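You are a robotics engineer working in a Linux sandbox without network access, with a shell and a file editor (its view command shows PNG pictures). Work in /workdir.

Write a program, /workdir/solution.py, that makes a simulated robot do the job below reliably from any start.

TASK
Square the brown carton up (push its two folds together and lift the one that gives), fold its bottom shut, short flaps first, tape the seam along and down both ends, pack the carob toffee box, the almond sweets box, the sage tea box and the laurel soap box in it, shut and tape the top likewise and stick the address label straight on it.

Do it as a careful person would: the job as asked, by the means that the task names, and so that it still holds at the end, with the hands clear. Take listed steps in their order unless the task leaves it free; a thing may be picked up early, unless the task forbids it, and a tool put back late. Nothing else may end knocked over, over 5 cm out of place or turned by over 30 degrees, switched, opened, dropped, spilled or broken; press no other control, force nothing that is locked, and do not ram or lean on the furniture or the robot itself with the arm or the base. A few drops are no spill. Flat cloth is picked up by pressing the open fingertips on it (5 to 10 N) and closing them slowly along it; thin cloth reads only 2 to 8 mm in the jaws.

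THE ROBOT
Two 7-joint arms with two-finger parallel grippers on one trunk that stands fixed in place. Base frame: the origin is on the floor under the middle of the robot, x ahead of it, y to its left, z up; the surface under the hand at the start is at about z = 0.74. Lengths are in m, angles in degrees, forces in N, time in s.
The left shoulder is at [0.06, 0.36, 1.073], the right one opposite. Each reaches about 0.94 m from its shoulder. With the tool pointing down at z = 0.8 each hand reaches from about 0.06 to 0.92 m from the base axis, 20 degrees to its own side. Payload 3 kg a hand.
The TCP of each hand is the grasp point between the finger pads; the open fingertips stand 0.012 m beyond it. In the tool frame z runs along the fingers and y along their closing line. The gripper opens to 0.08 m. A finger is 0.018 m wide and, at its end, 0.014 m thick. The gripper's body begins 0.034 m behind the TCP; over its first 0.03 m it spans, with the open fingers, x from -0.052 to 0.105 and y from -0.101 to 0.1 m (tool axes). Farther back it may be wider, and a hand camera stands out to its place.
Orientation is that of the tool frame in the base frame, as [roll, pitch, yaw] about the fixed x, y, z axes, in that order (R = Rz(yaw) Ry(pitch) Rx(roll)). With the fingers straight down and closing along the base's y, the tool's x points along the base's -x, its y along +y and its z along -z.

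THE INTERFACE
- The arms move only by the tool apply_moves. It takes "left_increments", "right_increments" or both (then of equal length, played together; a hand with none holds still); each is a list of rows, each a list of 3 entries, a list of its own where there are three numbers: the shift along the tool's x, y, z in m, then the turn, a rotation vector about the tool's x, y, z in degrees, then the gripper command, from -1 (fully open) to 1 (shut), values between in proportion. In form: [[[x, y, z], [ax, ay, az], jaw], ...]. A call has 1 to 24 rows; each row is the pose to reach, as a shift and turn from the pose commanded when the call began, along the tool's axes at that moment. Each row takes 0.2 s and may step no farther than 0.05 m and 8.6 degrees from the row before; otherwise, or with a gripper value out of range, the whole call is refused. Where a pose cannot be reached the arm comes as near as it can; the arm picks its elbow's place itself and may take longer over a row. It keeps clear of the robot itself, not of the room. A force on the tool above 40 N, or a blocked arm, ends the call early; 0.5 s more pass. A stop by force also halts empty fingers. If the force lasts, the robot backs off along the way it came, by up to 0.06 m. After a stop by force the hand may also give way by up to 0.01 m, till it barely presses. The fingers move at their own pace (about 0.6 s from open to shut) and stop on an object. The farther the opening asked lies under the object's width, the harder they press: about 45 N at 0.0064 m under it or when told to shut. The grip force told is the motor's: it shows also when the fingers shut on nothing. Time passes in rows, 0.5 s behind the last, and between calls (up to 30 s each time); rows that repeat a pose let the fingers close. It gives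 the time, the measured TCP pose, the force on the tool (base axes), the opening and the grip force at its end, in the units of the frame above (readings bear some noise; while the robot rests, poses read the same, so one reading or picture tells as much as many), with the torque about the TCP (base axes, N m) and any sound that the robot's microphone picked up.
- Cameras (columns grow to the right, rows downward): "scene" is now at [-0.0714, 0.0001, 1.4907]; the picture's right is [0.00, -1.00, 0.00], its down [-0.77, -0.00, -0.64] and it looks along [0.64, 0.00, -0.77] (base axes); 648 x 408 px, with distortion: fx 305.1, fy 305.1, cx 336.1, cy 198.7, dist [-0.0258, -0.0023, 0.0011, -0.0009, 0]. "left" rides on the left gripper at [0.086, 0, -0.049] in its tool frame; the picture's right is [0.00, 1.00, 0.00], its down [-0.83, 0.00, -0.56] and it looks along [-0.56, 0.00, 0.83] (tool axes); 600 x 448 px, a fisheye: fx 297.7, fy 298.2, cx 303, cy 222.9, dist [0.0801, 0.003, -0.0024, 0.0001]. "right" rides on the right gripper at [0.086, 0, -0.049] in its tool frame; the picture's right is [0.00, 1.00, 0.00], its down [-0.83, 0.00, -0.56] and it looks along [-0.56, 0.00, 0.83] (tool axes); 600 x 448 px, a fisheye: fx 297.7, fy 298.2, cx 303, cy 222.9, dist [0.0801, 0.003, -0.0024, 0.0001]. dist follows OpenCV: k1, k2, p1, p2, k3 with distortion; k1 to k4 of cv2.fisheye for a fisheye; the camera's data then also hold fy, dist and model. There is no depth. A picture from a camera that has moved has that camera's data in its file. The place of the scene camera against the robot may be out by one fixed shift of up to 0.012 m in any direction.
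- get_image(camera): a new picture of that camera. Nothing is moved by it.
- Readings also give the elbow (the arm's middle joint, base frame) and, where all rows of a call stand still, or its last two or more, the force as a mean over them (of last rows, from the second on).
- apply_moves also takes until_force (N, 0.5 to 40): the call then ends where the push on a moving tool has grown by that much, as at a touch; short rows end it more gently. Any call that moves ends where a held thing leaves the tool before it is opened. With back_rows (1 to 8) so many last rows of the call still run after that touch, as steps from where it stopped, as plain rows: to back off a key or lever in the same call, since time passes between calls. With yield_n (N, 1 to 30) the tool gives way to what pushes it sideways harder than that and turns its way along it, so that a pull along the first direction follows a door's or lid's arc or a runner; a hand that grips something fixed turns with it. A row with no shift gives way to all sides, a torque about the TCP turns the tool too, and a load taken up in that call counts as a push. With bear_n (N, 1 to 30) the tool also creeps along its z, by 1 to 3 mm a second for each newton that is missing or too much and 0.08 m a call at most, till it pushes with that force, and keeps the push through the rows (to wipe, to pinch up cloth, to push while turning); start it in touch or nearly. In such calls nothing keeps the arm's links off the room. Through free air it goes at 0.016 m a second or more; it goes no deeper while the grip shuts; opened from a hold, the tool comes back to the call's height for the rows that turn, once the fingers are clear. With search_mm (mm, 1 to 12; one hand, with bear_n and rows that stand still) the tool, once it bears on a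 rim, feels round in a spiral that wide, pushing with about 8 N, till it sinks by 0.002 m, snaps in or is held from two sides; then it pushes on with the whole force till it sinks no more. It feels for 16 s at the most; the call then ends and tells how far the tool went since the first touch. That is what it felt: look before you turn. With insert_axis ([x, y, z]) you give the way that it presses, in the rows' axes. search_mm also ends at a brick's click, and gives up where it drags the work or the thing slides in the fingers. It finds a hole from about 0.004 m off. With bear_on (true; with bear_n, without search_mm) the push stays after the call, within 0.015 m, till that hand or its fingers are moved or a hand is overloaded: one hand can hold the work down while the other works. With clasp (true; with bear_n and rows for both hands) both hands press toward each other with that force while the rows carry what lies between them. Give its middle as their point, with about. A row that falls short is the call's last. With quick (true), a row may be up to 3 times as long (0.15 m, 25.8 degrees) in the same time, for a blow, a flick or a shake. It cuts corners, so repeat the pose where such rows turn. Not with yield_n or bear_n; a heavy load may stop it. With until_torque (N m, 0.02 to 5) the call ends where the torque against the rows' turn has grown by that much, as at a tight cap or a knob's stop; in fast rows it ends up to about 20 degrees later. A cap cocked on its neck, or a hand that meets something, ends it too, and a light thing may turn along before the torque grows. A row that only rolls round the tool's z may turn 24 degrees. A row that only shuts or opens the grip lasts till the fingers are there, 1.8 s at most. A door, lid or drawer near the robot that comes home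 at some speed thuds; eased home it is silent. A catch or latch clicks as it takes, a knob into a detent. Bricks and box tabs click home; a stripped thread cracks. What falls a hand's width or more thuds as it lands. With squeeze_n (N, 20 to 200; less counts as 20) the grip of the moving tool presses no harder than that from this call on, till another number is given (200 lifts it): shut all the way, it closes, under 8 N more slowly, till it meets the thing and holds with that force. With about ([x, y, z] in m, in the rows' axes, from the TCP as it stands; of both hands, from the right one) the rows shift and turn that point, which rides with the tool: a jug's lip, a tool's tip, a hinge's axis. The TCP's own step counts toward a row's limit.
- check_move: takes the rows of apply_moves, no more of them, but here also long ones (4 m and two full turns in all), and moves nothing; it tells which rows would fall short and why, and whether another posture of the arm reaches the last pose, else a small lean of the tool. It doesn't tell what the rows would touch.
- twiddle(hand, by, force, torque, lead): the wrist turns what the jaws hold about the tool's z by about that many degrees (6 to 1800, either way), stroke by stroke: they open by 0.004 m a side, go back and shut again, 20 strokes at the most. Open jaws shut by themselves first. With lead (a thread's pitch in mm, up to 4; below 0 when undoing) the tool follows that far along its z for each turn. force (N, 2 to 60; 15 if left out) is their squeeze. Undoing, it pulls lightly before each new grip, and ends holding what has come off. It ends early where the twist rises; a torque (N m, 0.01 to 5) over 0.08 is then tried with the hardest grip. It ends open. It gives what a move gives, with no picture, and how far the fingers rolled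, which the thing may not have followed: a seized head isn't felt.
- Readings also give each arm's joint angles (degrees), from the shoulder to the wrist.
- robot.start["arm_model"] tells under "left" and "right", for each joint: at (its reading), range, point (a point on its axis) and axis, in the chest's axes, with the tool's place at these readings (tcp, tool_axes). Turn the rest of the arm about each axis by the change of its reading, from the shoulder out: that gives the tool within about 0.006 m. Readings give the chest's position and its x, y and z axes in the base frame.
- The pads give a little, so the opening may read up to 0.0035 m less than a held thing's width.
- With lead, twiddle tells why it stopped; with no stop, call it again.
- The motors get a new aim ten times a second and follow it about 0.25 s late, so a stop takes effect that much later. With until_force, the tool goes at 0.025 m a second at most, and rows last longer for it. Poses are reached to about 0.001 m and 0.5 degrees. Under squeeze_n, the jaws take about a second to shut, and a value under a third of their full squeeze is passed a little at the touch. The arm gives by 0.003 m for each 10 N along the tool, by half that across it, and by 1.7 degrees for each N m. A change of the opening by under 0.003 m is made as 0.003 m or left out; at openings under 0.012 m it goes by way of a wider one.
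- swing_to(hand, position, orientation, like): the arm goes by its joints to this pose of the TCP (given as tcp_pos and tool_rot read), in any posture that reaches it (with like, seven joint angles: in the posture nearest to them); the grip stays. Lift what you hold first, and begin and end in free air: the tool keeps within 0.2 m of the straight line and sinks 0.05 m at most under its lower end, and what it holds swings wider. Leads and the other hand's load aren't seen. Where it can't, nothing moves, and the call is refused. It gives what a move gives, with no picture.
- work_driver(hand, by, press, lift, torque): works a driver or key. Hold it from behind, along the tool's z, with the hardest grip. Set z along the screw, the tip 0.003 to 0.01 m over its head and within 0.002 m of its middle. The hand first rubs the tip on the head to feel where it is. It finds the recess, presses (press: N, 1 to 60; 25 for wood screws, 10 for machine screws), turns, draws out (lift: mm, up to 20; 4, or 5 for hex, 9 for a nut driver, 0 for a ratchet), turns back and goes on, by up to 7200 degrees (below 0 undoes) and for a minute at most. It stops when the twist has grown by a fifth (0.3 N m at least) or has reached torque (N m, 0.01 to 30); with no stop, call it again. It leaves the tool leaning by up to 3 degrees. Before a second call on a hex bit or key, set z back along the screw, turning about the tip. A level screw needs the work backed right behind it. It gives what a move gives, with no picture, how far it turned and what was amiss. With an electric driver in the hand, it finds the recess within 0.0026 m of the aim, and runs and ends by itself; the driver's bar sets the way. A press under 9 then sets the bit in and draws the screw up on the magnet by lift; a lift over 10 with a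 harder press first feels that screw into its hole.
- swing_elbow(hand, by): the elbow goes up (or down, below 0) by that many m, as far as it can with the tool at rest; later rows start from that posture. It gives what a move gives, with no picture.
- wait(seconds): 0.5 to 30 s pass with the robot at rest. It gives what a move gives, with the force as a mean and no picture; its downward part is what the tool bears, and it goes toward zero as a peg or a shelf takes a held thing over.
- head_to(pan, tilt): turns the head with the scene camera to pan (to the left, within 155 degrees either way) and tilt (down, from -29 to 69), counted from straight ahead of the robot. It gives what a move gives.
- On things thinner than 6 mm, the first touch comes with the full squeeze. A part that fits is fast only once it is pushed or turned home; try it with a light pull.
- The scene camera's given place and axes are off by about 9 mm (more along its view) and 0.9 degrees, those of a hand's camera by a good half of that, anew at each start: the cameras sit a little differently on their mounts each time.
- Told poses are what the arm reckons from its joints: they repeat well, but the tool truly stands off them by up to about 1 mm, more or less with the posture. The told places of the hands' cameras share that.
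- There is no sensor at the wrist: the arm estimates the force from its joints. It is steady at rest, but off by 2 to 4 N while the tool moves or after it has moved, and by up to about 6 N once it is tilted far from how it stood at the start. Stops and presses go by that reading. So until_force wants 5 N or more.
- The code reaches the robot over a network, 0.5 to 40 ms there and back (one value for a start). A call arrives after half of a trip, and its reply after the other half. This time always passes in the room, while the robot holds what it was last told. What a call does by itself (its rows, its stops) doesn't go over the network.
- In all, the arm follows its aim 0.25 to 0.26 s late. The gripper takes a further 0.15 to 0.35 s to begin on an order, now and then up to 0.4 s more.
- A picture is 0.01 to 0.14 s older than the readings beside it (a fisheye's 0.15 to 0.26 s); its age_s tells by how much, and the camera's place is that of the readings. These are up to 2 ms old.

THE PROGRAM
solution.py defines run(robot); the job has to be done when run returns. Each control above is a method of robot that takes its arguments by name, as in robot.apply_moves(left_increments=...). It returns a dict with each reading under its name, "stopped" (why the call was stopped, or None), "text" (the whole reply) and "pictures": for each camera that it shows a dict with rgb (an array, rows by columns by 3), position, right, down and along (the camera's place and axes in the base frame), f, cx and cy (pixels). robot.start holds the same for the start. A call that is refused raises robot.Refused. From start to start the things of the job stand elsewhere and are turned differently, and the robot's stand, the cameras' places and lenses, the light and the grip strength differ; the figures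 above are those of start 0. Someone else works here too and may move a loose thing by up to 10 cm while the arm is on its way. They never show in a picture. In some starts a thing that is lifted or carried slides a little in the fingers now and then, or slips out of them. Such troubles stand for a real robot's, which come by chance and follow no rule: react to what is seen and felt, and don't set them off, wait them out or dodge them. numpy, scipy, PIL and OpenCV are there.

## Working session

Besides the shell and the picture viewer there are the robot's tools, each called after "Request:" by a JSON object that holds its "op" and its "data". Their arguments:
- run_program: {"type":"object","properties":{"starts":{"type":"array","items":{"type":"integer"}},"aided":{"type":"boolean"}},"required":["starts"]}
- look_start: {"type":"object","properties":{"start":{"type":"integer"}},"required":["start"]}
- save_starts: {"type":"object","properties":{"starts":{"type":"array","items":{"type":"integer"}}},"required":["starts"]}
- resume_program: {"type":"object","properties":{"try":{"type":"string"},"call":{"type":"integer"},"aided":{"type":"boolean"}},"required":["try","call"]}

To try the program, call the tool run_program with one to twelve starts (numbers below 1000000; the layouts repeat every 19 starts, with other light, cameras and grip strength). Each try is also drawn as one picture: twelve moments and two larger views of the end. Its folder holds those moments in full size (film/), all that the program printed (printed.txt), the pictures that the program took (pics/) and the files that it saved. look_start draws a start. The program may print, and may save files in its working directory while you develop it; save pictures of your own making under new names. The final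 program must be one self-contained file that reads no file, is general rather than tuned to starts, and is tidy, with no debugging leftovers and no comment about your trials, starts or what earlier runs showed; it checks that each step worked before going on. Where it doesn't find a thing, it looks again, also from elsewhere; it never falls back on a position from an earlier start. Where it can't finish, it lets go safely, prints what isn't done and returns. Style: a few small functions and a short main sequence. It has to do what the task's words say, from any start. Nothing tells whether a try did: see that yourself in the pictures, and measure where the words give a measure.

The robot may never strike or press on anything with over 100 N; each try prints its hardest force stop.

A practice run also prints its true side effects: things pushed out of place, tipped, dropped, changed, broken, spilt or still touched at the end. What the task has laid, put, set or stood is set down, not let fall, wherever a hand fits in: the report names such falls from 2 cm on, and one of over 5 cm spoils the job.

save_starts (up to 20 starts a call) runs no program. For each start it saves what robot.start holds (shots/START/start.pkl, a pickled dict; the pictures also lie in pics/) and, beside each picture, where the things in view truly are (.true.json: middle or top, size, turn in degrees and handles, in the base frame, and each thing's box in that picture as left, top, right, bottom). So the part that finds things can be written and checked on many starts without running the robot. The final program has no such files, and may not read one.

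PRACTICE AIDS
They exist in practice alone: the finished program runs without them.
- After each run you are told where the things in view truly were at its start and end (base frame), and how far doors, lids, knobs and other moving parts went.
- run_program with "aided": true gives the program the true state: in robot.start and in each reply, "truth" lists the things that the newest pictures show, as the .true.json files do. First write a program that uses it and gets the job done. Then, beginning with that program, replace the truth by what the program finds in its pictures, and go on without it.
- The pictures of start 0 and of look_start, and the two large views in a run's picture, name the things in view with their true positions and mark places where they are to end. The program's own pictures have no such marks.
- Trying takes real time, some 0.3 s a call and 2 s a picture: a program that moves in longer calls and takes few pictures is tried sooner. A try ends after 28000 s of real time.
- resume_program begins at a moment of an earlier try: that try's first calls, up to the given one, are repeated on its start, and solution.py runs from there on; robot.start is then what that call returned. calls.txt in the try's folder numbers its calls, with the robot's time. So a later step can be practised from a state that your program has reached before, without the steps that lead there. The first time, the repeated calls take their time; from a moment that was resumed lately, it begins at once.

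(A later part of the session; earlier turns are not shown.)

```bash
cd /workdir && cat src/motion.py src/reach.py src/arms.py
```

```text
import time
from functools import cache, partial, reduce
from itertools import chain, groupby, product

import cv2
import numpy as np
from scipy.spatial.transform import Rotation

HANDS = ("left", "right")
SIDE = {"left": -1, "right": 1}
X, Y, Z = np.eye(3)
TABLE = 0.74
TIP, FINGER = 0.012, 0.009
LONG, WIDE, HIGH, FLAP, CARD = 0.102, 0.077, 0.091, 0.075, 0.004


class Failed(Exception):
    """A step of the job did not work."""


class GivenUp(Exception):
    """A step of the job did not work however often it was tried."""


def check(worked, trouble):
    if not worked:
        raise Failed(trouble)


def other_hand(hand):
    return HANDS[hand == "left"]


def unit(v):
    v = np.asarray(v, float)
    return v / np.linalg.norm(v)


def turn(axis, degrees):
    return Rotation.from_rotvec(unit(axis) * np.radians(degrees)).as_matrix()


def pose(position, rotation=None):
    T = np.eye(4)
    T[:3, 3] = position
    if rotation is not None:
        T[:3, :3] = rotation
    return T


def level(x, y, z, yaw):
    return pose([x, y, z], turn(Z, yaw))


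def bearing(v):
    return np.degrees(np.arctan2(v[1], v[0]))


def aim(fingers, camera):
    """Tool rotation with the fingers along one direction and the camera toward another."""
    z = unit(fingers)
    x = unit(np.asarray(camera, float) - z * np.dot(camera, z))
    return np.column_stack([x, np.cross(z, x), z])


def shifted(T, shift):
    return pose(T[:3, 3] + shift, T[:3, :3])


def at_level(T, z):
    return shifted(T, (z - T[2, 3]) * Z)


def turned(T, point, axis, degrees):
    R = turn(axis, degrees)
    return pose(point + R @ (T[:3, 3] - point), R @ T[:3, :3])


def tool_at(point, R, offset=(0, 0, TIP)):
    """Pose that brings a point of the tool (the fingertips, if not given) to a place."""
    return pose(np.asarray(point, float) - R @ np.asarray(offset, float), R)


def gap(A, B):
    """Distance in m and angle in degrees between two poses."""
    angle = Rotation.from_matrix(A[:3, :3].T @ B[:3, :3]).magnitude()
    return np.linalg.norm(A[:3, 3] - B[:3, 3]), np.degrees(angle)


def close(A, B, distance, angle):
    return all(np.less(gap(A, B), (distance, angle)))


def blend(A, B, share):
    spin = Rotation.from_matrix(A[:3, :3].T @ B[:3, :3]).as_rotvec()
    return pose(A[:3, 3] + share * (B[:3, 3] - A[:3, 3]),
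                A[:3, :3] @ Rotation.from_rotvec(spin * share).as_matrix())


def leg(A, B, count):
    return [blend(A, B, (k + 1) / count) for k in range(count)]


def placed(T, points):
    return np.asarray(points, float) @ T[:3, :3].T + T[:3, 3]


def moved(balls, F):
    return np.column_stack([placed(F, balls[:, :3]), balls[:, 3]])


def clearance(balls, blocks):
    """Least distance of balls (x, y, z, radius along the last axis) from blocks (pose, half sizes)."""
    least = np.full(balls.shape[:-2], 1.0)
    for place, half in blocks:
        over = np.abs((balls[..., :3] - place[:3, 3]) @ place[:3, :3]) - half
        distance = np.sqrt(np.maximum(over, 0) ** 2 @ np.ones(3)) + np.minimum(reduce(np.maximum, np.moveaxis(over, -1, 0)), 0)
        least = np.minimum(least, (distance - balls[..., 3]).min(-1, initial=1))
    return least


def apart(one, other):
    """Least distance between two sets of balls."""
    one, other = one.astype(np.float32), np.swapaxes(other, -1, -2).astype(np.float32)
    distance = np.sqrt(sum((one[..., :, k:k + 1] - other[..., k:k + 1, :]) ** 2 for k in range(3)))
    return (distance - one[..., :, 3:] - other[..., 3:, :]).min((-1, -2))


HAND_BALLS = np.array([[0, y, -0.058, 0.03] for y in (-0.072, -0.025, 0.025, 0.072)]
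                      + [[0, -0.072, -0.085, 0.03], [0, 0.072, -0.085, 0.03], [0, -0.07, -0.13, 0.028],
                         [-0.032, 0, -0.061, 0.025], [0.094, 0, -0.064, 0.023], [0, -0.03, -0.008, 0.02], [0, 0.03, -0.008, 0.02]])
SHUT_BALLS = np.vstack([HAND_BALLS[:-2], [0, 0, -0.002, 0.017]])
WRIST_BALLS = np.array([[0, 0, -0.24, 0.052], [0, 0, -0.185, 0.05], [0, 0, -0.13, 0.047]])
ROOM = [(pose([0.6, 0, TABLE - 0.1]), np.array([0.4, 1.0, 0.1])), (pose([-0.15, 0, 1.0]), np.array([0.1, 0.15, 0.6]))]


def carried(balls, p, R):
    """Balls given in the tool's frame, for many tool poses."""
    centres = p[:, None] + balls[:, :3] @ R.transpose(0, 2, 1)
    return np.concatenate([centres, np.broadcast_to(balls[:, 3:], (len(p), len(balls), 1))], -1)


class Linkage:
    """Kinematics of one arm, for many postures at once."""

    def __init__(self, start, hand):
        model = start["arm_model"][hand]
        chest = pose(start["chest position"], np.array(start["chest axes"]).T)
        self.zero = np.array(model["at"], float)
        self.limits = np.array(model["range"], float).T
        self.axes = np.array([unit(chest[:3, :3] @ a) for a in model["axis"]])
        self.points = np.array(model["point"]) @ chest[:3, :3].T + chest[:3, 3]
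        self.tool = chest @ pose(model["tcp"], Rotation.from_matrix(np.array(model["tool_axes"]).T).as_matrix())
        self.cross = np.array([np.cross(np.eye(3), a) for a in self.axes])
        self.side = SIDE[hand]
        self.column = (pose(self.points[1] - 0.19 * Z), np.array([0.07, 0.07, 0.15]))
        self.load = HAND_BALLS

    def forward(self, q):
        """Tool position, tool rotation, and each joint's axis and point."""
        angle = np.radians(q - self.zero)[..., None, None]
        spins = np.eye(3) + np.sin(angle) * self.cross + (1 - np.cos(angle)) * (self.cross @ self.cross)
        R, t, axes, points = np.tile(np.eye(3), (len(q), 1, 1)), np.zeros((len(q), 3)), [], []
        for i in range(7):
            axes.append(R @ self.axes[i])
            points.append(R @ self.points[i] + t)
            R = R @ spins[:, i]
            t = points[-1] - R @ self.points[i]
        return R @ self.tool[:3, 3] + t, R @ self.tool[:3, :3], np.stack(axes, 1), np.stack(points, 1)

    def toward(self, q, T, rounds):
        """Least joint motion toward a tool pose, as the arm makes it; also what is left of the way."""
        for _ in range(rounds):
            p, R, axes, points = self.forward(q)
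            miss = np.hstack([T[:3, 3] - p, Rotation.from_matrix(T[:3, :3] @ R.transpose(0, 2, 1)).as_rotvec()])
            J = np.concatenate([np.cross(axes, p[:, None] - points), axes], 2)
            step = J @ np.linalg.solve(J.transpose(0, 2, 1) @ J + 1e-4 * np.eye(6), miss[..., None])
            step = np.degrees(step[..., 0])
            q = np.clip(q + step * np.minimum(1, 15 / (np.abs(step).max(1, keepdims=True) + 1e-9)), *self.limits)
        return q, np.linalg.norm(miss * [1, 1, 1, 0.2, 0.2, 0.2], axis=1)

    def balls(self, q):
        """Balls that wrap the arm (the first 13), the hand and its load."""
        p, R, axes, points = self.forward(q.reshape(-1, 7))
        shoulder, elbow, wrist = points[:, 1], points[:, 3], points[:, 4]
        bulge = 0.065 * self.side * axes[:, 5]
        parts = [(shoulder + s * axes[:, 1], 0.07) for s in (-0.07, 0.07)] + [(shoulder + s * (elbow - shoulder), 0.08) for s in (0.33, 0.67, 1)]
        parts += [(elbow + s * (wrist - elbow), 0.065) for s in (0.25, 0.5, 1)]
        parts += [(elbow + s * (wrist - elbow) + bulge, 0.07) for s in (0.75, 1)]
        arm = np.stack([np.column_stack([c, np.full(len(p), r)]) for c, r in parts], 1)
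        return np.concatenate([arm, carried(np.vstack([WRIST_BALLS, self.load]), p, R)], 1).reshape(*q.shape[:-1], -1, 4)

    def clear(self, q, blocks):
        """Mark for the room left around postures: above 0 is safe, 1 is ample."""
        balls = self.balls(q)
        arm, hand = balls[..., :13, :], balls[..., 13:, :]
        return np.min([clearance(arm, ROOM + blocks) / 0.04, clearance(hand, blocks + [self.column]) / 0.02, apart(arm[..., :5, :], hand) / 0.03], 0)

    def follow(self, q, path, blocks):
        """Postures at a path's poses from each first posture, and a mark for each."""
        track, mark = [q], np.ones(len(q))
        for A, B in zip(path, path[1:]):
            distance, angle = gap(A, B)
            count = int(np.ceil(max(distance / 0.03, angle / 6) - 1e-3))
            for i in range(count):
                before, T = q, blend(A, B, (i + 1) / count)
                q, miss = self.toward(q, T, 3)
                late = (miss > 0.0005) & (mark > 0)
                if late.any():
                    q[late], miss[late] = self.toward(q[late], T, 4)
                room = np.minimum(q - self.limits[0], self.limits[1] - q).min(1)
                mark = np.min([mark, (room - 1) / 15, 1 - miss / 0.002, self.clear(q, blocks), 2 - np.abs(q - before).max(1) / 18], 0)
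            track.append(q)
        return np.stack(track, 1), mark

    def postures(self, T, count=150):
        """Postures of all kinds that put the tool at a pose."""
        low, high = [-100, -50, -100, 60, -160, 0, -205], [100, 70, 100, 165, 160, 130, 115]
        q, miss = self.toward(np.random.default_rng(0).uniform(low, high, (count, 7)), T, 30)
        q = q[(miss <= max(0.001, miss.min())) & ((np.abs(q[:, 2]) < 120) | (miss == miss.min()))]
        return q[np.unique(np.round(q / [20, 999, 20, 999, 60, 999, 90]), axis=0, return_index=True)[1]]

    def raised(self, T):
        """The pose above another from which a swing cannot bring the hand or its load down on anything."""
        wide = (np.linalg.norm(self.load[:, :2], axis=1) + self.load[:, 3]).max()
        out = (T[:3, 3] - 0.2 * T[:3, 2] - self.points[1]) * (X + Y)
        return shifted(T, max(0.0, 1.02 + wide - T[2, 3]) * Z + np.clip(np.linalg.norm(out), 0.33, 0.67) * unit(out) - out)

    def options(self, now, here, path, blocks, passed, anew):
        """Ways to the start of a path (straight, overhead, then swings) and tracks along it, with marks and costs."""
        first = path[0]
        up, over = self.raised(here), self.raised(first)
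        ways, marks = self.follow(now[None], [here] + leg(here, first, 14), blocks)
        costs = np.zeros(1)
        if anew:
            rise, risen = self.follow(now[None], [here] + leg(here, up, 3), blocks)
            high, mark = self.follow(rise[:, -1], [up] + leg(up, over, 8) + leg(over, first, 3), blocks)
            q = self.postures(first)
            down, lowered = self.follow(q, [first] + leg(first, over, 3), blocks)
            across = rise[0, -1] + np.linspace(0, 1, 9)[1:-1, None] * (down[:, -1:] - rise[0, -1])
            swung = np.concatenate([np.repeat(rise, len(q), 0), across, down[:, ::-1]], 1)
            ways, marks = np.vstack([ways, np.hstack([rise, high[:, 1:]]), swung]), np.r_[marks, np.minimum(np.r_[mark, lowered], risen)]
            costs = np.r_[0, 0.03, 0.12 + 0.0003 * np.abs(q - now).sum(1)]
        tracks, followed = self.follow(ways[:, -1], path, blocks)
        marks = np.min([marks, followed, self.clear(ways[:, 1:], blocks + passed).min(1)], 0)
        elbows = self.forward(tracks.reshape(-1, 7))[3][:, 3, 2].reshape(len(tracks), -1)
        return ways, tracks, marks, costs + 0.001 * np.abs(tracks[:, 0, 2]) + 3 * np.maximum(0, 1.22 - elbows.min(1))


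def starts(steps):
    return {h: step[h] for step in steps[::-1] for h in HANDS if h in step}


class Arms:
    """Moves the hands through courses: lists of steps, each with base-frame poses, a pace and jaw openings."""

    def __init__(self, robot):
        self.robot = robot
        self.reading = robot.wait(seconds=0.5)
        self.aimed = {h: self.at(h) for h in HANDS}
        self.opening = {h: 0.08 for h in HANDS}
        self.links = {h: Linkage(robot.start, h) for h in HANDS}
        self.blocks = {}
        self.heard = ""
        self.top_pace = FAST
        self.last_call = time.monotonic()

    def at(self, hand):
        R = Rotation.from_euler("xyz", self.reading[hand + "_tool_rot"], degrees=True)
        return pose(self.reading[hand + "_tcp_pos"], R.as_matrix())

    def width(self, hand):
        return self.reading[hand + "_gripper_width"]

    def force(self, hand):
        return np.array(self.reading[hand + "_force"])

    def joints(self, hand):
        return np.array(self.reading[hand + "_joint angles"])

    def rows(self, hand, path):
        jaw = float(np.clip(1 - self.opening[hand] / 0.04, -1, 1))
        steps = np.linalg.inv(self.aimed[hand]) @ np.array(path)
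        return [[s[:3, 3].tolist(), Rotation.from_matrix(s[:3, :3]).as_rotvec(degrees=True).tolist(), jaw] for s in steps]

    def fill(self, steps, pace):
        """Cuts the legs between steps into rows."""
        paths = {h: [self.aimed[h]] for h in HANDS if any(h in step for step in steps)}
        for step in steps:
            gaps = [gap(paths[h][-1], step[h]) for h in paths if h in step]
            count = int(np.ceil(max(1e-3, *(max(d / pace, a / min(8, 500 * pace)) for d, a in gaps))))
            for h, path in paths.items():
                path += leg(path[-1], step.get(h, path[-1]), count)
        return {h: path[1:] for h, path in paths.items()}

    def move(self, paths, **given):
        """One call of rows; gives the reason why it did not go through, if any."""
        try:
            self.reading = self.robot.apply_moves(**{h + "_increments": self.rows(h, path) for h, path in paths.items()}, **given)
        except self.robot.Refused as refusal:
            return str(refusal)
        self.last_call = time.monotonic()
        self.heard += self.reading.get("heard") or ""
        gaps = np.array([gap(self.at(h), path[-1]) for h, path in paths.items()])
        stopped = self.reading["stopped"] or ("fell short" if (gaps > [0.018, 6]).any() else None)
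        self.aimed.update({h: self.at(h) for h in HANDS} if stopped else {h: path[-1] for h, path in paths.items()})
        return stopped

    def play(self, steps, **given):
        """Goes through a course, which has to go through."""
        for (pace, jaws, wary), alike in groupby(steps, lambda step: (step["pace"], step["jaws"], step["wary"])):
            self.opening.update(jaws)
            touch = dict(until_force=9) if wary else {}
            paths = self.fill(list(alike), min(pace, self.top_pace))
            for first in range(0, len(next(iter(paths.values()))), 24):
                stopped = self.move({h: path[first:first + 24] for h, path in paths.items()}, **given, **touch)
                if stopped:
                    raise Failed(f"a move was stopped ({stopped})")

    def settle(self):
        """Waits till the hands, which touch nothing, stand still, and counts on from where they are."""
        self.reading = self.robot.wait(seconds=0.5)
        self.aimed = {h: self.at(h) for h in HANDS}
        self.last_call = time.monotonic()

    def keep_in_touch(self):
        """The robot must not be left without a call during long planning."""
        if time.monotonic() > self.last_call + 20:
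            self.settle()

    def options(self, hand, steps, touched, anew):
        """A hand's best ways into a course."""
        link, given = self.links[hand], [step[hand] for step in steps if hand in step]
        path = [given[0] if given else self.aimed[hand]]
        for step in steps:
            path.append(step.get(hand, path[-1]))
        blocks, passed = ([b for name, some in self.blocks.items() if (name in touched) == which for b in some] for which in (False, True))
        ways, tracks, marks, costs = link.options(self.joints(hand), self.aimed[hand], path[1:], blocks, passed, given and anew)
        keep = np.argsort(costs - np.minimum(marks, 0.6))[:24]
        return dict(kinds=keep, postures=ways[keep, -4], ways=link.balls(ways[keep]), tracks=link.balls(tracks[keep]),
                    marks=marks[keep] if given else np.ones(1), costs=costs[keep])

    def plan(self, steps, touched=(), margin=0, anew=True):
        """Worth of a course (above 0 if it is safe), and how and in which order the hands get to its start."""
        self.keep_in_touch()
        left, right = (self.options(h, steps, touched, anew) for h in HANDS)
        lw, rw = left["ways"][:, None], right["ways"][None]
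        orders = [np.minimum(apart(lw[:, :, 1:], rw[:, :, :1]), apart(lw[:, :, -1:], rw[:, :, 1:])).min(-1),
                  np.minimum(apart(lw[:, :, :1], rw[:, :, 1:]), apart(lw[:, :, 1:], rw[:, :, -1:])).min(-1)]
        between = np.minimum(apart(left["tracks"][:, None], right["tracks"][None]).min(-1) + 0.01, np.max(orders, 0)) / 0.04
        marks = np.minimum(np.minimum.outer(left["marks"], right["marks"]), between) - margin
        worth = np.where(marks > 0, 3 + np.minimum(marks, 0.5) + 0.15 * marks - np.add.outer(left["costs"], right["costs"]), marks)
        i, j = np.unravel_index(worth.argmax(), worth.shape)
        entries = [(h, found["kinds"][k], found["postures"][k]) for h, found, k in zip(HANDS, (left, right), (i, j))]
        ease = [min(order[i, j], 0.02) + 0.015 * (kind > 1) + 0.01 * order[i, j] for order, (_, kind, _) in zip(orders, entries)]
        return worth[i, j], entries if ease[0] >= ease[1] else entries[::-1]

    def poised(self, steps, touched):
        """Whether the hands are about at the start of a course, in postures that can follow all of it."""
        return all(close(self.aimed[h], T, 0.02, 8) for h, T in starts(steps).items()) and self.plan(steps, touched, -0.16, False)[0] > 0

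    def ready(self, *courses, touched=()):
        """Brings the hands to the start of the best of some courses, in postures that can follow all of it; tells which that is."""
        for attempt in range(4):
            plans = [self.plan(steps, touched, -0.05 * attempt) for steps in courses]
            best = int(np.argmax([worth for worth, _ in plans]))
            first = starts(courses[best])
            self.opening.update({h: jaw for step in courses[best] for h, jaw in step["jaws"].items() if step[h] is first[h]})
            if plans[best][0] > 0 and all(self.enter(h, first[h], kind, q) for h, kind, q in plans[best][1] if h in first):
                self.settle()
                return best
            self.withdraw(attempt)
        raise Failed("the arms find no way to their next place")

    def swing(self, hand, T, posture, splits=3):
        """Takes a hand to a pose by its joints, in halves if the robot finds no way for the whole."""
        angles = Rotation.from_matrix(T[:3, :3]).as_euler("xyz", degrees=True)
        try:
            self.reading = self.robot.swing_to(hand=hand, position=T[:3, 3].tolist(), orientation=angles.tolist(), like=posture.tolist())
        except self.robot.Refused:
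            half = (self.joints(hand) + posture) / 2
            (p,), (R,) = self.links[hand].forward(half[None])[:2]
            return splits and p[2] > 1.05 and self.swing(hand, pose(p, R), half, splits - 1) and self.swing(hand, T, posture, splits - 1)
        self.aimed[hand] = self.at(hand)
        return True

    def enter(self, hand, T, kind, posture):
        """Takes a hand to a pose: straight (kind 0), overhead (1) or by a swing into a posture."""
        up, over = (self.links[hand].raised(end) for end in (self.aimed[hand], T))
        if kind > 1:
            self.play(way(hand, FAST, up))
            if not self.swing(hand, over, posture):
                return False
        self.play(way(hand, FAST, *([up, over, T] if kind == 1 else [T])))
        return True

    def glide(self, hand, pace, *poses, **given):
        """Moves a hand, which may stop short."""
        path = self.fill(way(hand, pace, *poses), min(pace, self.top_pace))[hand]
        any(self.move({hand: path[first:first + 24]}, **given) for first in range(0, len(path), 24))

    def back_off(self, holding=None):
        """Empty hands open, and hands that are low down go back and up."""
        self.opening.update({h: np.clip(self.width(h) + 0.015, 0.03, 0.08) for h in HANDS if h != holding and self.opening[h] < 0.03})
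        for h in HANDS:
            T = self.aimed[h]
            back = T @ pose(-0.03 * Z * (T[2, 2] < -0.3 and h != holding))
            self.glide(h, EASY, T, T, T, *([back, hovering(back, 0.08)] if T[2, 3] < 0.97 else []))
        self.settle()

    def withdraw(self, variant=0):
        """Both hands go up and out to their own sides; one that is cramped swings there."""
        for h in sorted(HANDS, key=lambda h: -SIDE[h] * self.aimed[h][1, 3]):
            link, here, other = self.links[h], self.aimed[h], other_hand(h)
            up = link.raised(here)
            side = pose([0.48 + 0.02 * variant, -SIDE[h] * (0.51 - 0.1 * variant), min(up[2, 3], 1.26) + 0.02 * variant], up[:3, :3])
            rolled = [[up, side @ level(0, 0, 0, roll)] for roll in (60, -60)]
            for path in ([up, side], [blend(here, up, 0.4), side], *rolled, [up, blend(up, side, 0.5)], [up]):
                track, mark = link.follow(self.joints(h)[None], [here] + [T for A, B in zip([here] + path, path) for T in leg(A, B, 4)], [])
                if mark[0] > -0.2 and apart(link.balls(track[0, 2:]), self.links[other].balls(self.joints(other))).min() > 0:
                    self.glide(h, FAST, *path)
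                    break
            else:
                self.glide(h, EASY, at_level(here, up[2, 3]))
                if self.aimed[h][2, 3] > 1.02:
                    self.swing(h, pose(side[:3, 3], aim(-Z, -X)), link.zero)
```

View /workdir/runs/115_start109/film.png

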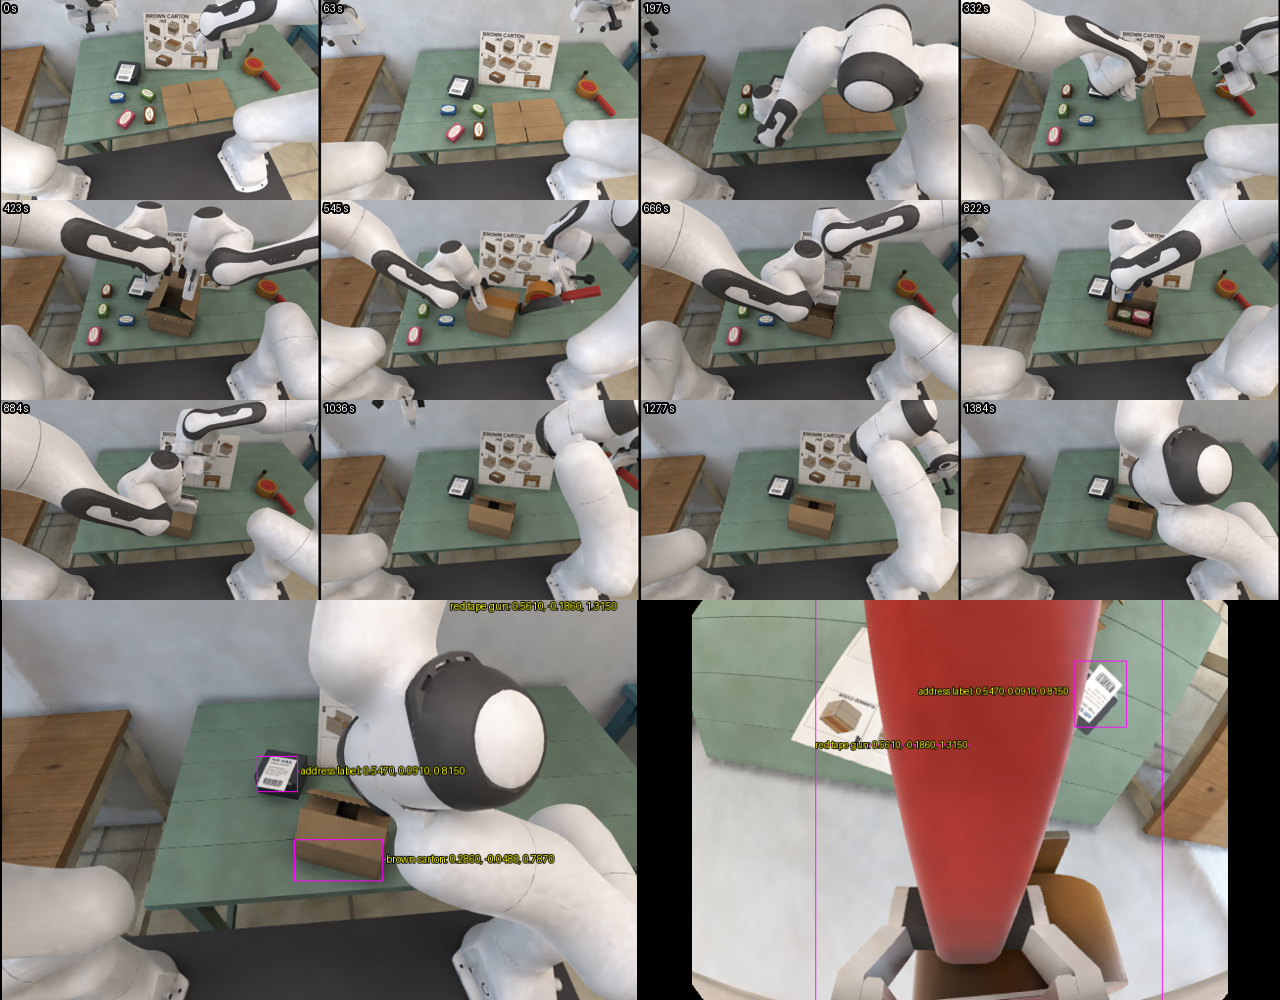

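```bash
cd /workdir && sed -n '369,400p;689,780p' runs/115_start109/log.txt | grep -v "pic \|wait\|head_" | sed -E 's/ [bflr][btw]-?[0-9]+\.[0-9]//g' | cut -c1-200
```

```text
STEP 8 tape call 276 t 453.5
#277 459s apply R[0.509 -0.646 0.944] F[0.3 0.0 0.2] w59
  ready 0 / 1 3.54 r0l0 0s
  note tape g (0.473,-0.646,12) err[0 -1] 2.1
#280 462s apply R[0.442 -0.670 0.863] F[2.5 -0.4 -1.2] w59
#281 463s apply R[0.443 -0.670 0.823] F[-0.8 0.8 -0.5] w59
#282 466s apply R[0.443 -0.670 0.773] F[1.3 1.1 -0.1] w59
#283 468s apply R[0.457 -0.667 0.773] F[-1.2 0.7 1.3] w30
#284 469s apply R[0.457 -0.667 0.773] F[0.0 0.6 1.0] w22
  grip [29 34 41] true [-27 17 6] ry6
#286 470s apply R[0.457 -0.667 0.813] F[1.7 0.4 -5.1] w22
#287 473s apply R[0.458 -0.667 0.970] F[0.4 0.0 -6.2] w22
  grip [28 33 40] true [-26 17 6] ry7
#289 476s apply L[0.286 -0.052 1.137] F[0.6 0.9 -0.9] w80
#290 479s swing L[0.332 -0.138 1.137] F[1.1 1.6 -0.5] w80
#291 481s apply L[0.333 -0.137 1.042] F[1.2 0.3 -1.7] w80
  enter left True dq [ 1  1 -1  0 -1  0  1] [ -9 -18  64 121  30  53 -39]
#292 484s apply R[0.458 -0.668 1.202] F[1.8 -0.1 -3.5] w22
#293 488s swing R[0.423 0.090 1.203] F[0.3 1.1 -5.8] w22
#294 489s apply R[0.425 0.091 1.173] F[-0.6 2.1 -2.1] w22
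  enter right True dq [0 0 1 0 0 0 0] [ 32  28  -2  81  69 125  62]
  ready 0 / 1 2.53 l2r2 1s
  grip [28 32 39] true [-25 17 6] ry7
  look bottom (0.359,-0.073,-110) [88 43 90 48 86] sh0.98 err[-2 1] yaw-0.2 tilt90 bb49 fb42 lb88 lw88 rb89 0s
STEP 13 recentre call 509 t 832.5
STEP 14 fold_short_flaps call 509 t 832.5
#510 834s apply R[0.376 -0.038 1.137] F[0.1 0.0 0.3] w30
#511 836s swing R[0.322 -0.198 1.137] F[1.2 0.6 0.5] w30
#512 838s apply R[0.317 -0.201 0.966] F[0.5 1.0 2.1] w30
  enter right True dq [-4  2  2  0  2 -2 -3] [ 88 -56 -38 143 -31  95  -4]
#513 841s apply L[0.404 0.043 0.967] F[0.4 -0.5 -2.9] w30
  ready 0 / 1 3.32 r2l0 0s
  look top (0.360,-0.077,-110) [ 93 -45   5 -42  -2] sh0.93 err[2 -0] yaw-0.0 tilt90 bb90 bt-46 fb90 ft-46 lb90 lw88 rb90 1s
#518 843s apply L[0.405 0.045 0.966] F[-1.1 0.2 -0.9] w30 R[0.317 -0.199 0.966] F[-0.7 0.3 -0.3] w30
#519 847s apply L[0.381 -0.021 0.847] F[2.8 -2.3 1.0] w30 R[0.340 -0.133 0.847] F[-1.8 0.7 4.8] w30
#520 848s apply L[0.382 -0.021 0.843] F[1.4 -2.4 5.2] w30 R[0.341 -0.133 0.842] F[-2.2 0.1 4.7] w30
#521 850s apply L[0.382 -0.018 0.945] F[1.1 -2.8 -1.2] w30 R[0.339 -0.138 0.944] F[1.7 0.4 -0.6] w30
  look top (0.359,-0.077,-110) [ 93 -44  46 -40  44] sh0.85 err[2 0] yaw0.0 tilt90 bb90 bt-46 fb90 ft-46 lb90 lt46 lw88 rb90 rt44 1s
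STEP 15 fold_long_flaps call 525 t 850.6
#526 854s apply R[0.339 -0.138 1.137] F[-1.3 -0.6 1.2] w12
#527 857s swing R[0.509 -0.132 1.136] F[-0.3 -0.3 0.2] w12
#528 858s apply R[0.509 -0.133 0.954] F[-0.1 0.6 0.3] w12
  enter right True dq [-1  1  0  0  1 -1 -1] [ 113  -35  -74  113  -24   84 -112]
#529 861s apply L[0.317 -0.061 0.965] F[0.4 0.7 -1.7] w80
  ready 0 / 1 3.19 r2l0 1s
  look top (0.359,-0.076,-110) [ 92 -44  61 -46  59] sh0.99 err[3 1] yaw-0.5 tilt90 bb90 bt-46 fb90 ft-46 lb90 lt46 lw88 rb90 rt44 1s
#534 864s apply R[0.510 -0.129 0.954] F[1.1 0.5 -0.9] w12
#535 865s apply L[0.317 -0.061 0.965] F[-0.4 -0.6 -1.8] w80
#536 870s apply L[0.317 -0.061 0.843] F[1.9 -0.4 4.3] w80 R[0.470 -0.115 0.895] F[3.7 0.8 3.4] w12
#537 875s apply L[0.208 -0.022 0.954] F[0.9 -0.1 -1.8] w80 R[0.391 -0.087 0.851] F[-2.9 4.5 8.3] w12
#538 880s apply L[0.332 -0.066 0.849] F[-5.3 0.6 6.3] w12
#539 882s apply L[0.285 -0.050 0.958] F[-0.2 -0.1 1.2] w12 R[0.440 -0.105 0.959] F[-1.8 0.4 0.8] w12
  look top (0.359,-0.073,-111) [92 43 88 47 86] sh0.56 err[4 -0] yaw0.1 tilt90 bb90 bt47 fb90 ft41 lb90 lt88 lw88 rb90 rt89 1s
STEP 16 tape call 543 t 883.4
#544 889s apply R[0.517 -0.654 0.943] F[0.0 1.2 -0.2] w60
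  ready 0 / 1 3.48 r0l0 0s
  note tape g (0.480,-0.646,14) err[1 -1] 1.6
#547 892s apply R[0.450 -0.670 0.865] F[-0.7 1.2 0.3] w60
#548 894s apply R[0.450 -0.671 0.825] F[0.3 0.1 0.0] w60
#549 896s apply R[0.450 -0.671 0.774] F[-0.7 0.6 -0.1] w60
#550 899s apply R[0.464 -0.667 0.774] F[0.7 1.7 -0.7] w30
#551 900s apply R[0.464 -0.668 0.774] F[1.0 1.2 0.4] w22
  grip [30 35 43] true [-26 17 7] ry6
#553 902s apply R[0.463 -0.668 0.814] F[0.8 0.9 -2.6] w22
#554 906s apply R[0.463 -0.668 0.971] F[0.4 1.3 -3.5] w22
  grip [30 34 43] true [-27 17 6] ry6
#556 912s apply L[0.344 0.118 1.136] F[0.5 -0.2 -0.6] w80
#557 917s apply L[0.462 0.454 1.137] F[0.5 1.3 -0.3] w80 
#558 918s apply L[0.482 0.510 1.136] F[0.3 0.2 0.6] w80 
#559 924s apply R[0.476 -0.554 1.203] F[-1.0 0.8 -3.2] w22 
#560 926s apply R[0.480 -0.511 1.203] F[0.0 0.4 -3.9] w22 
  WITHDRAW ['3.51 l0r0', '-0.13 r2l0'] [0.99, 0.96, 0.56]
#561 928s apply L[0.501 0.410 1.156] F[-1.2 -0.1 -0.4] w80 
#562 930s apply R[0.502 -0.411 1.224] F[1.1 0.6 -3.3] w22 
  WITHDRAW ['3.51 l0r0', '-0.13 r2l0', '-0.91 l2r2'] [0.99, 0.96, 0.56]
#563 934s apply L[0.521 0.309 1.197] F[0.1 -0.4 0.1] w80 
#564 936s apply R[0.522 -0.311 1.263] F[1.7 0.5 -4.1] w22 
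  WITHDRAW ['3.51 l0r0', '-0.13 r2l0', '-0.91 l2r2', '-0.36 l2r2'] [0.99, 0.96, 0.56]
#565 937s apply L[0.521 0.310 1.197] F[-0.1 -0.4 0.3] w80 
  REFUSED it found no way there; nothing moved
#566 939s swing L[0.482 0.068 1.175] F[-0.2 0.6 1.8] w80
  REFUSED it found no way there; nothing moved
#567 940s swing L[0.419 -0.043 1.156] F[1.4 1.8 0.1] w80
  REFUSED it found no way there; nothing moved
#568 941s swing L[0.377 -0.092 1.146] F[-0.2 0.6 -0.1] w80
  REFUSED it found no way there; nothing moved
  enter left False dq  [ 26 -10  33 123  16  49 -31]
#569 946s apply L[0.533 0.198 1.204] F[0.7 0.0 -2.1] w80 
#570 947s apply L[0.540 0.210 1.206] F[-0.2 0.3 -0.6] w80 
#571 950s apply R[0.542 -0.211 1.320] F[0.6 0.8 -4.1] w22 
  WITHDRAW ['3.51 l0r0', '-0.13 r2l0', '-0.91 l2r2', '-0.36 l2r2', '2.57 l2r2'] [0.99, 0.96, 0.56]
  FAILED the arms find no way to their next place insist:1616 tape:1967 at_carton:1567 approach:1560 ready:373 ['-0.13 r2l0', '-0.91 l2r2', '-0.36 l2r2', '2.57 l2r2'] [0.85, 0.99, 0.96, 0.56]
the arms find no way to their next place
#572 951s apply L[0.540 0.210 1.206] F[0.0 1.1 -0.4] w80 
#573 952s apply R[0.542 -0.211 1.320] F[0.4 0.9 -3.8] w22 
```

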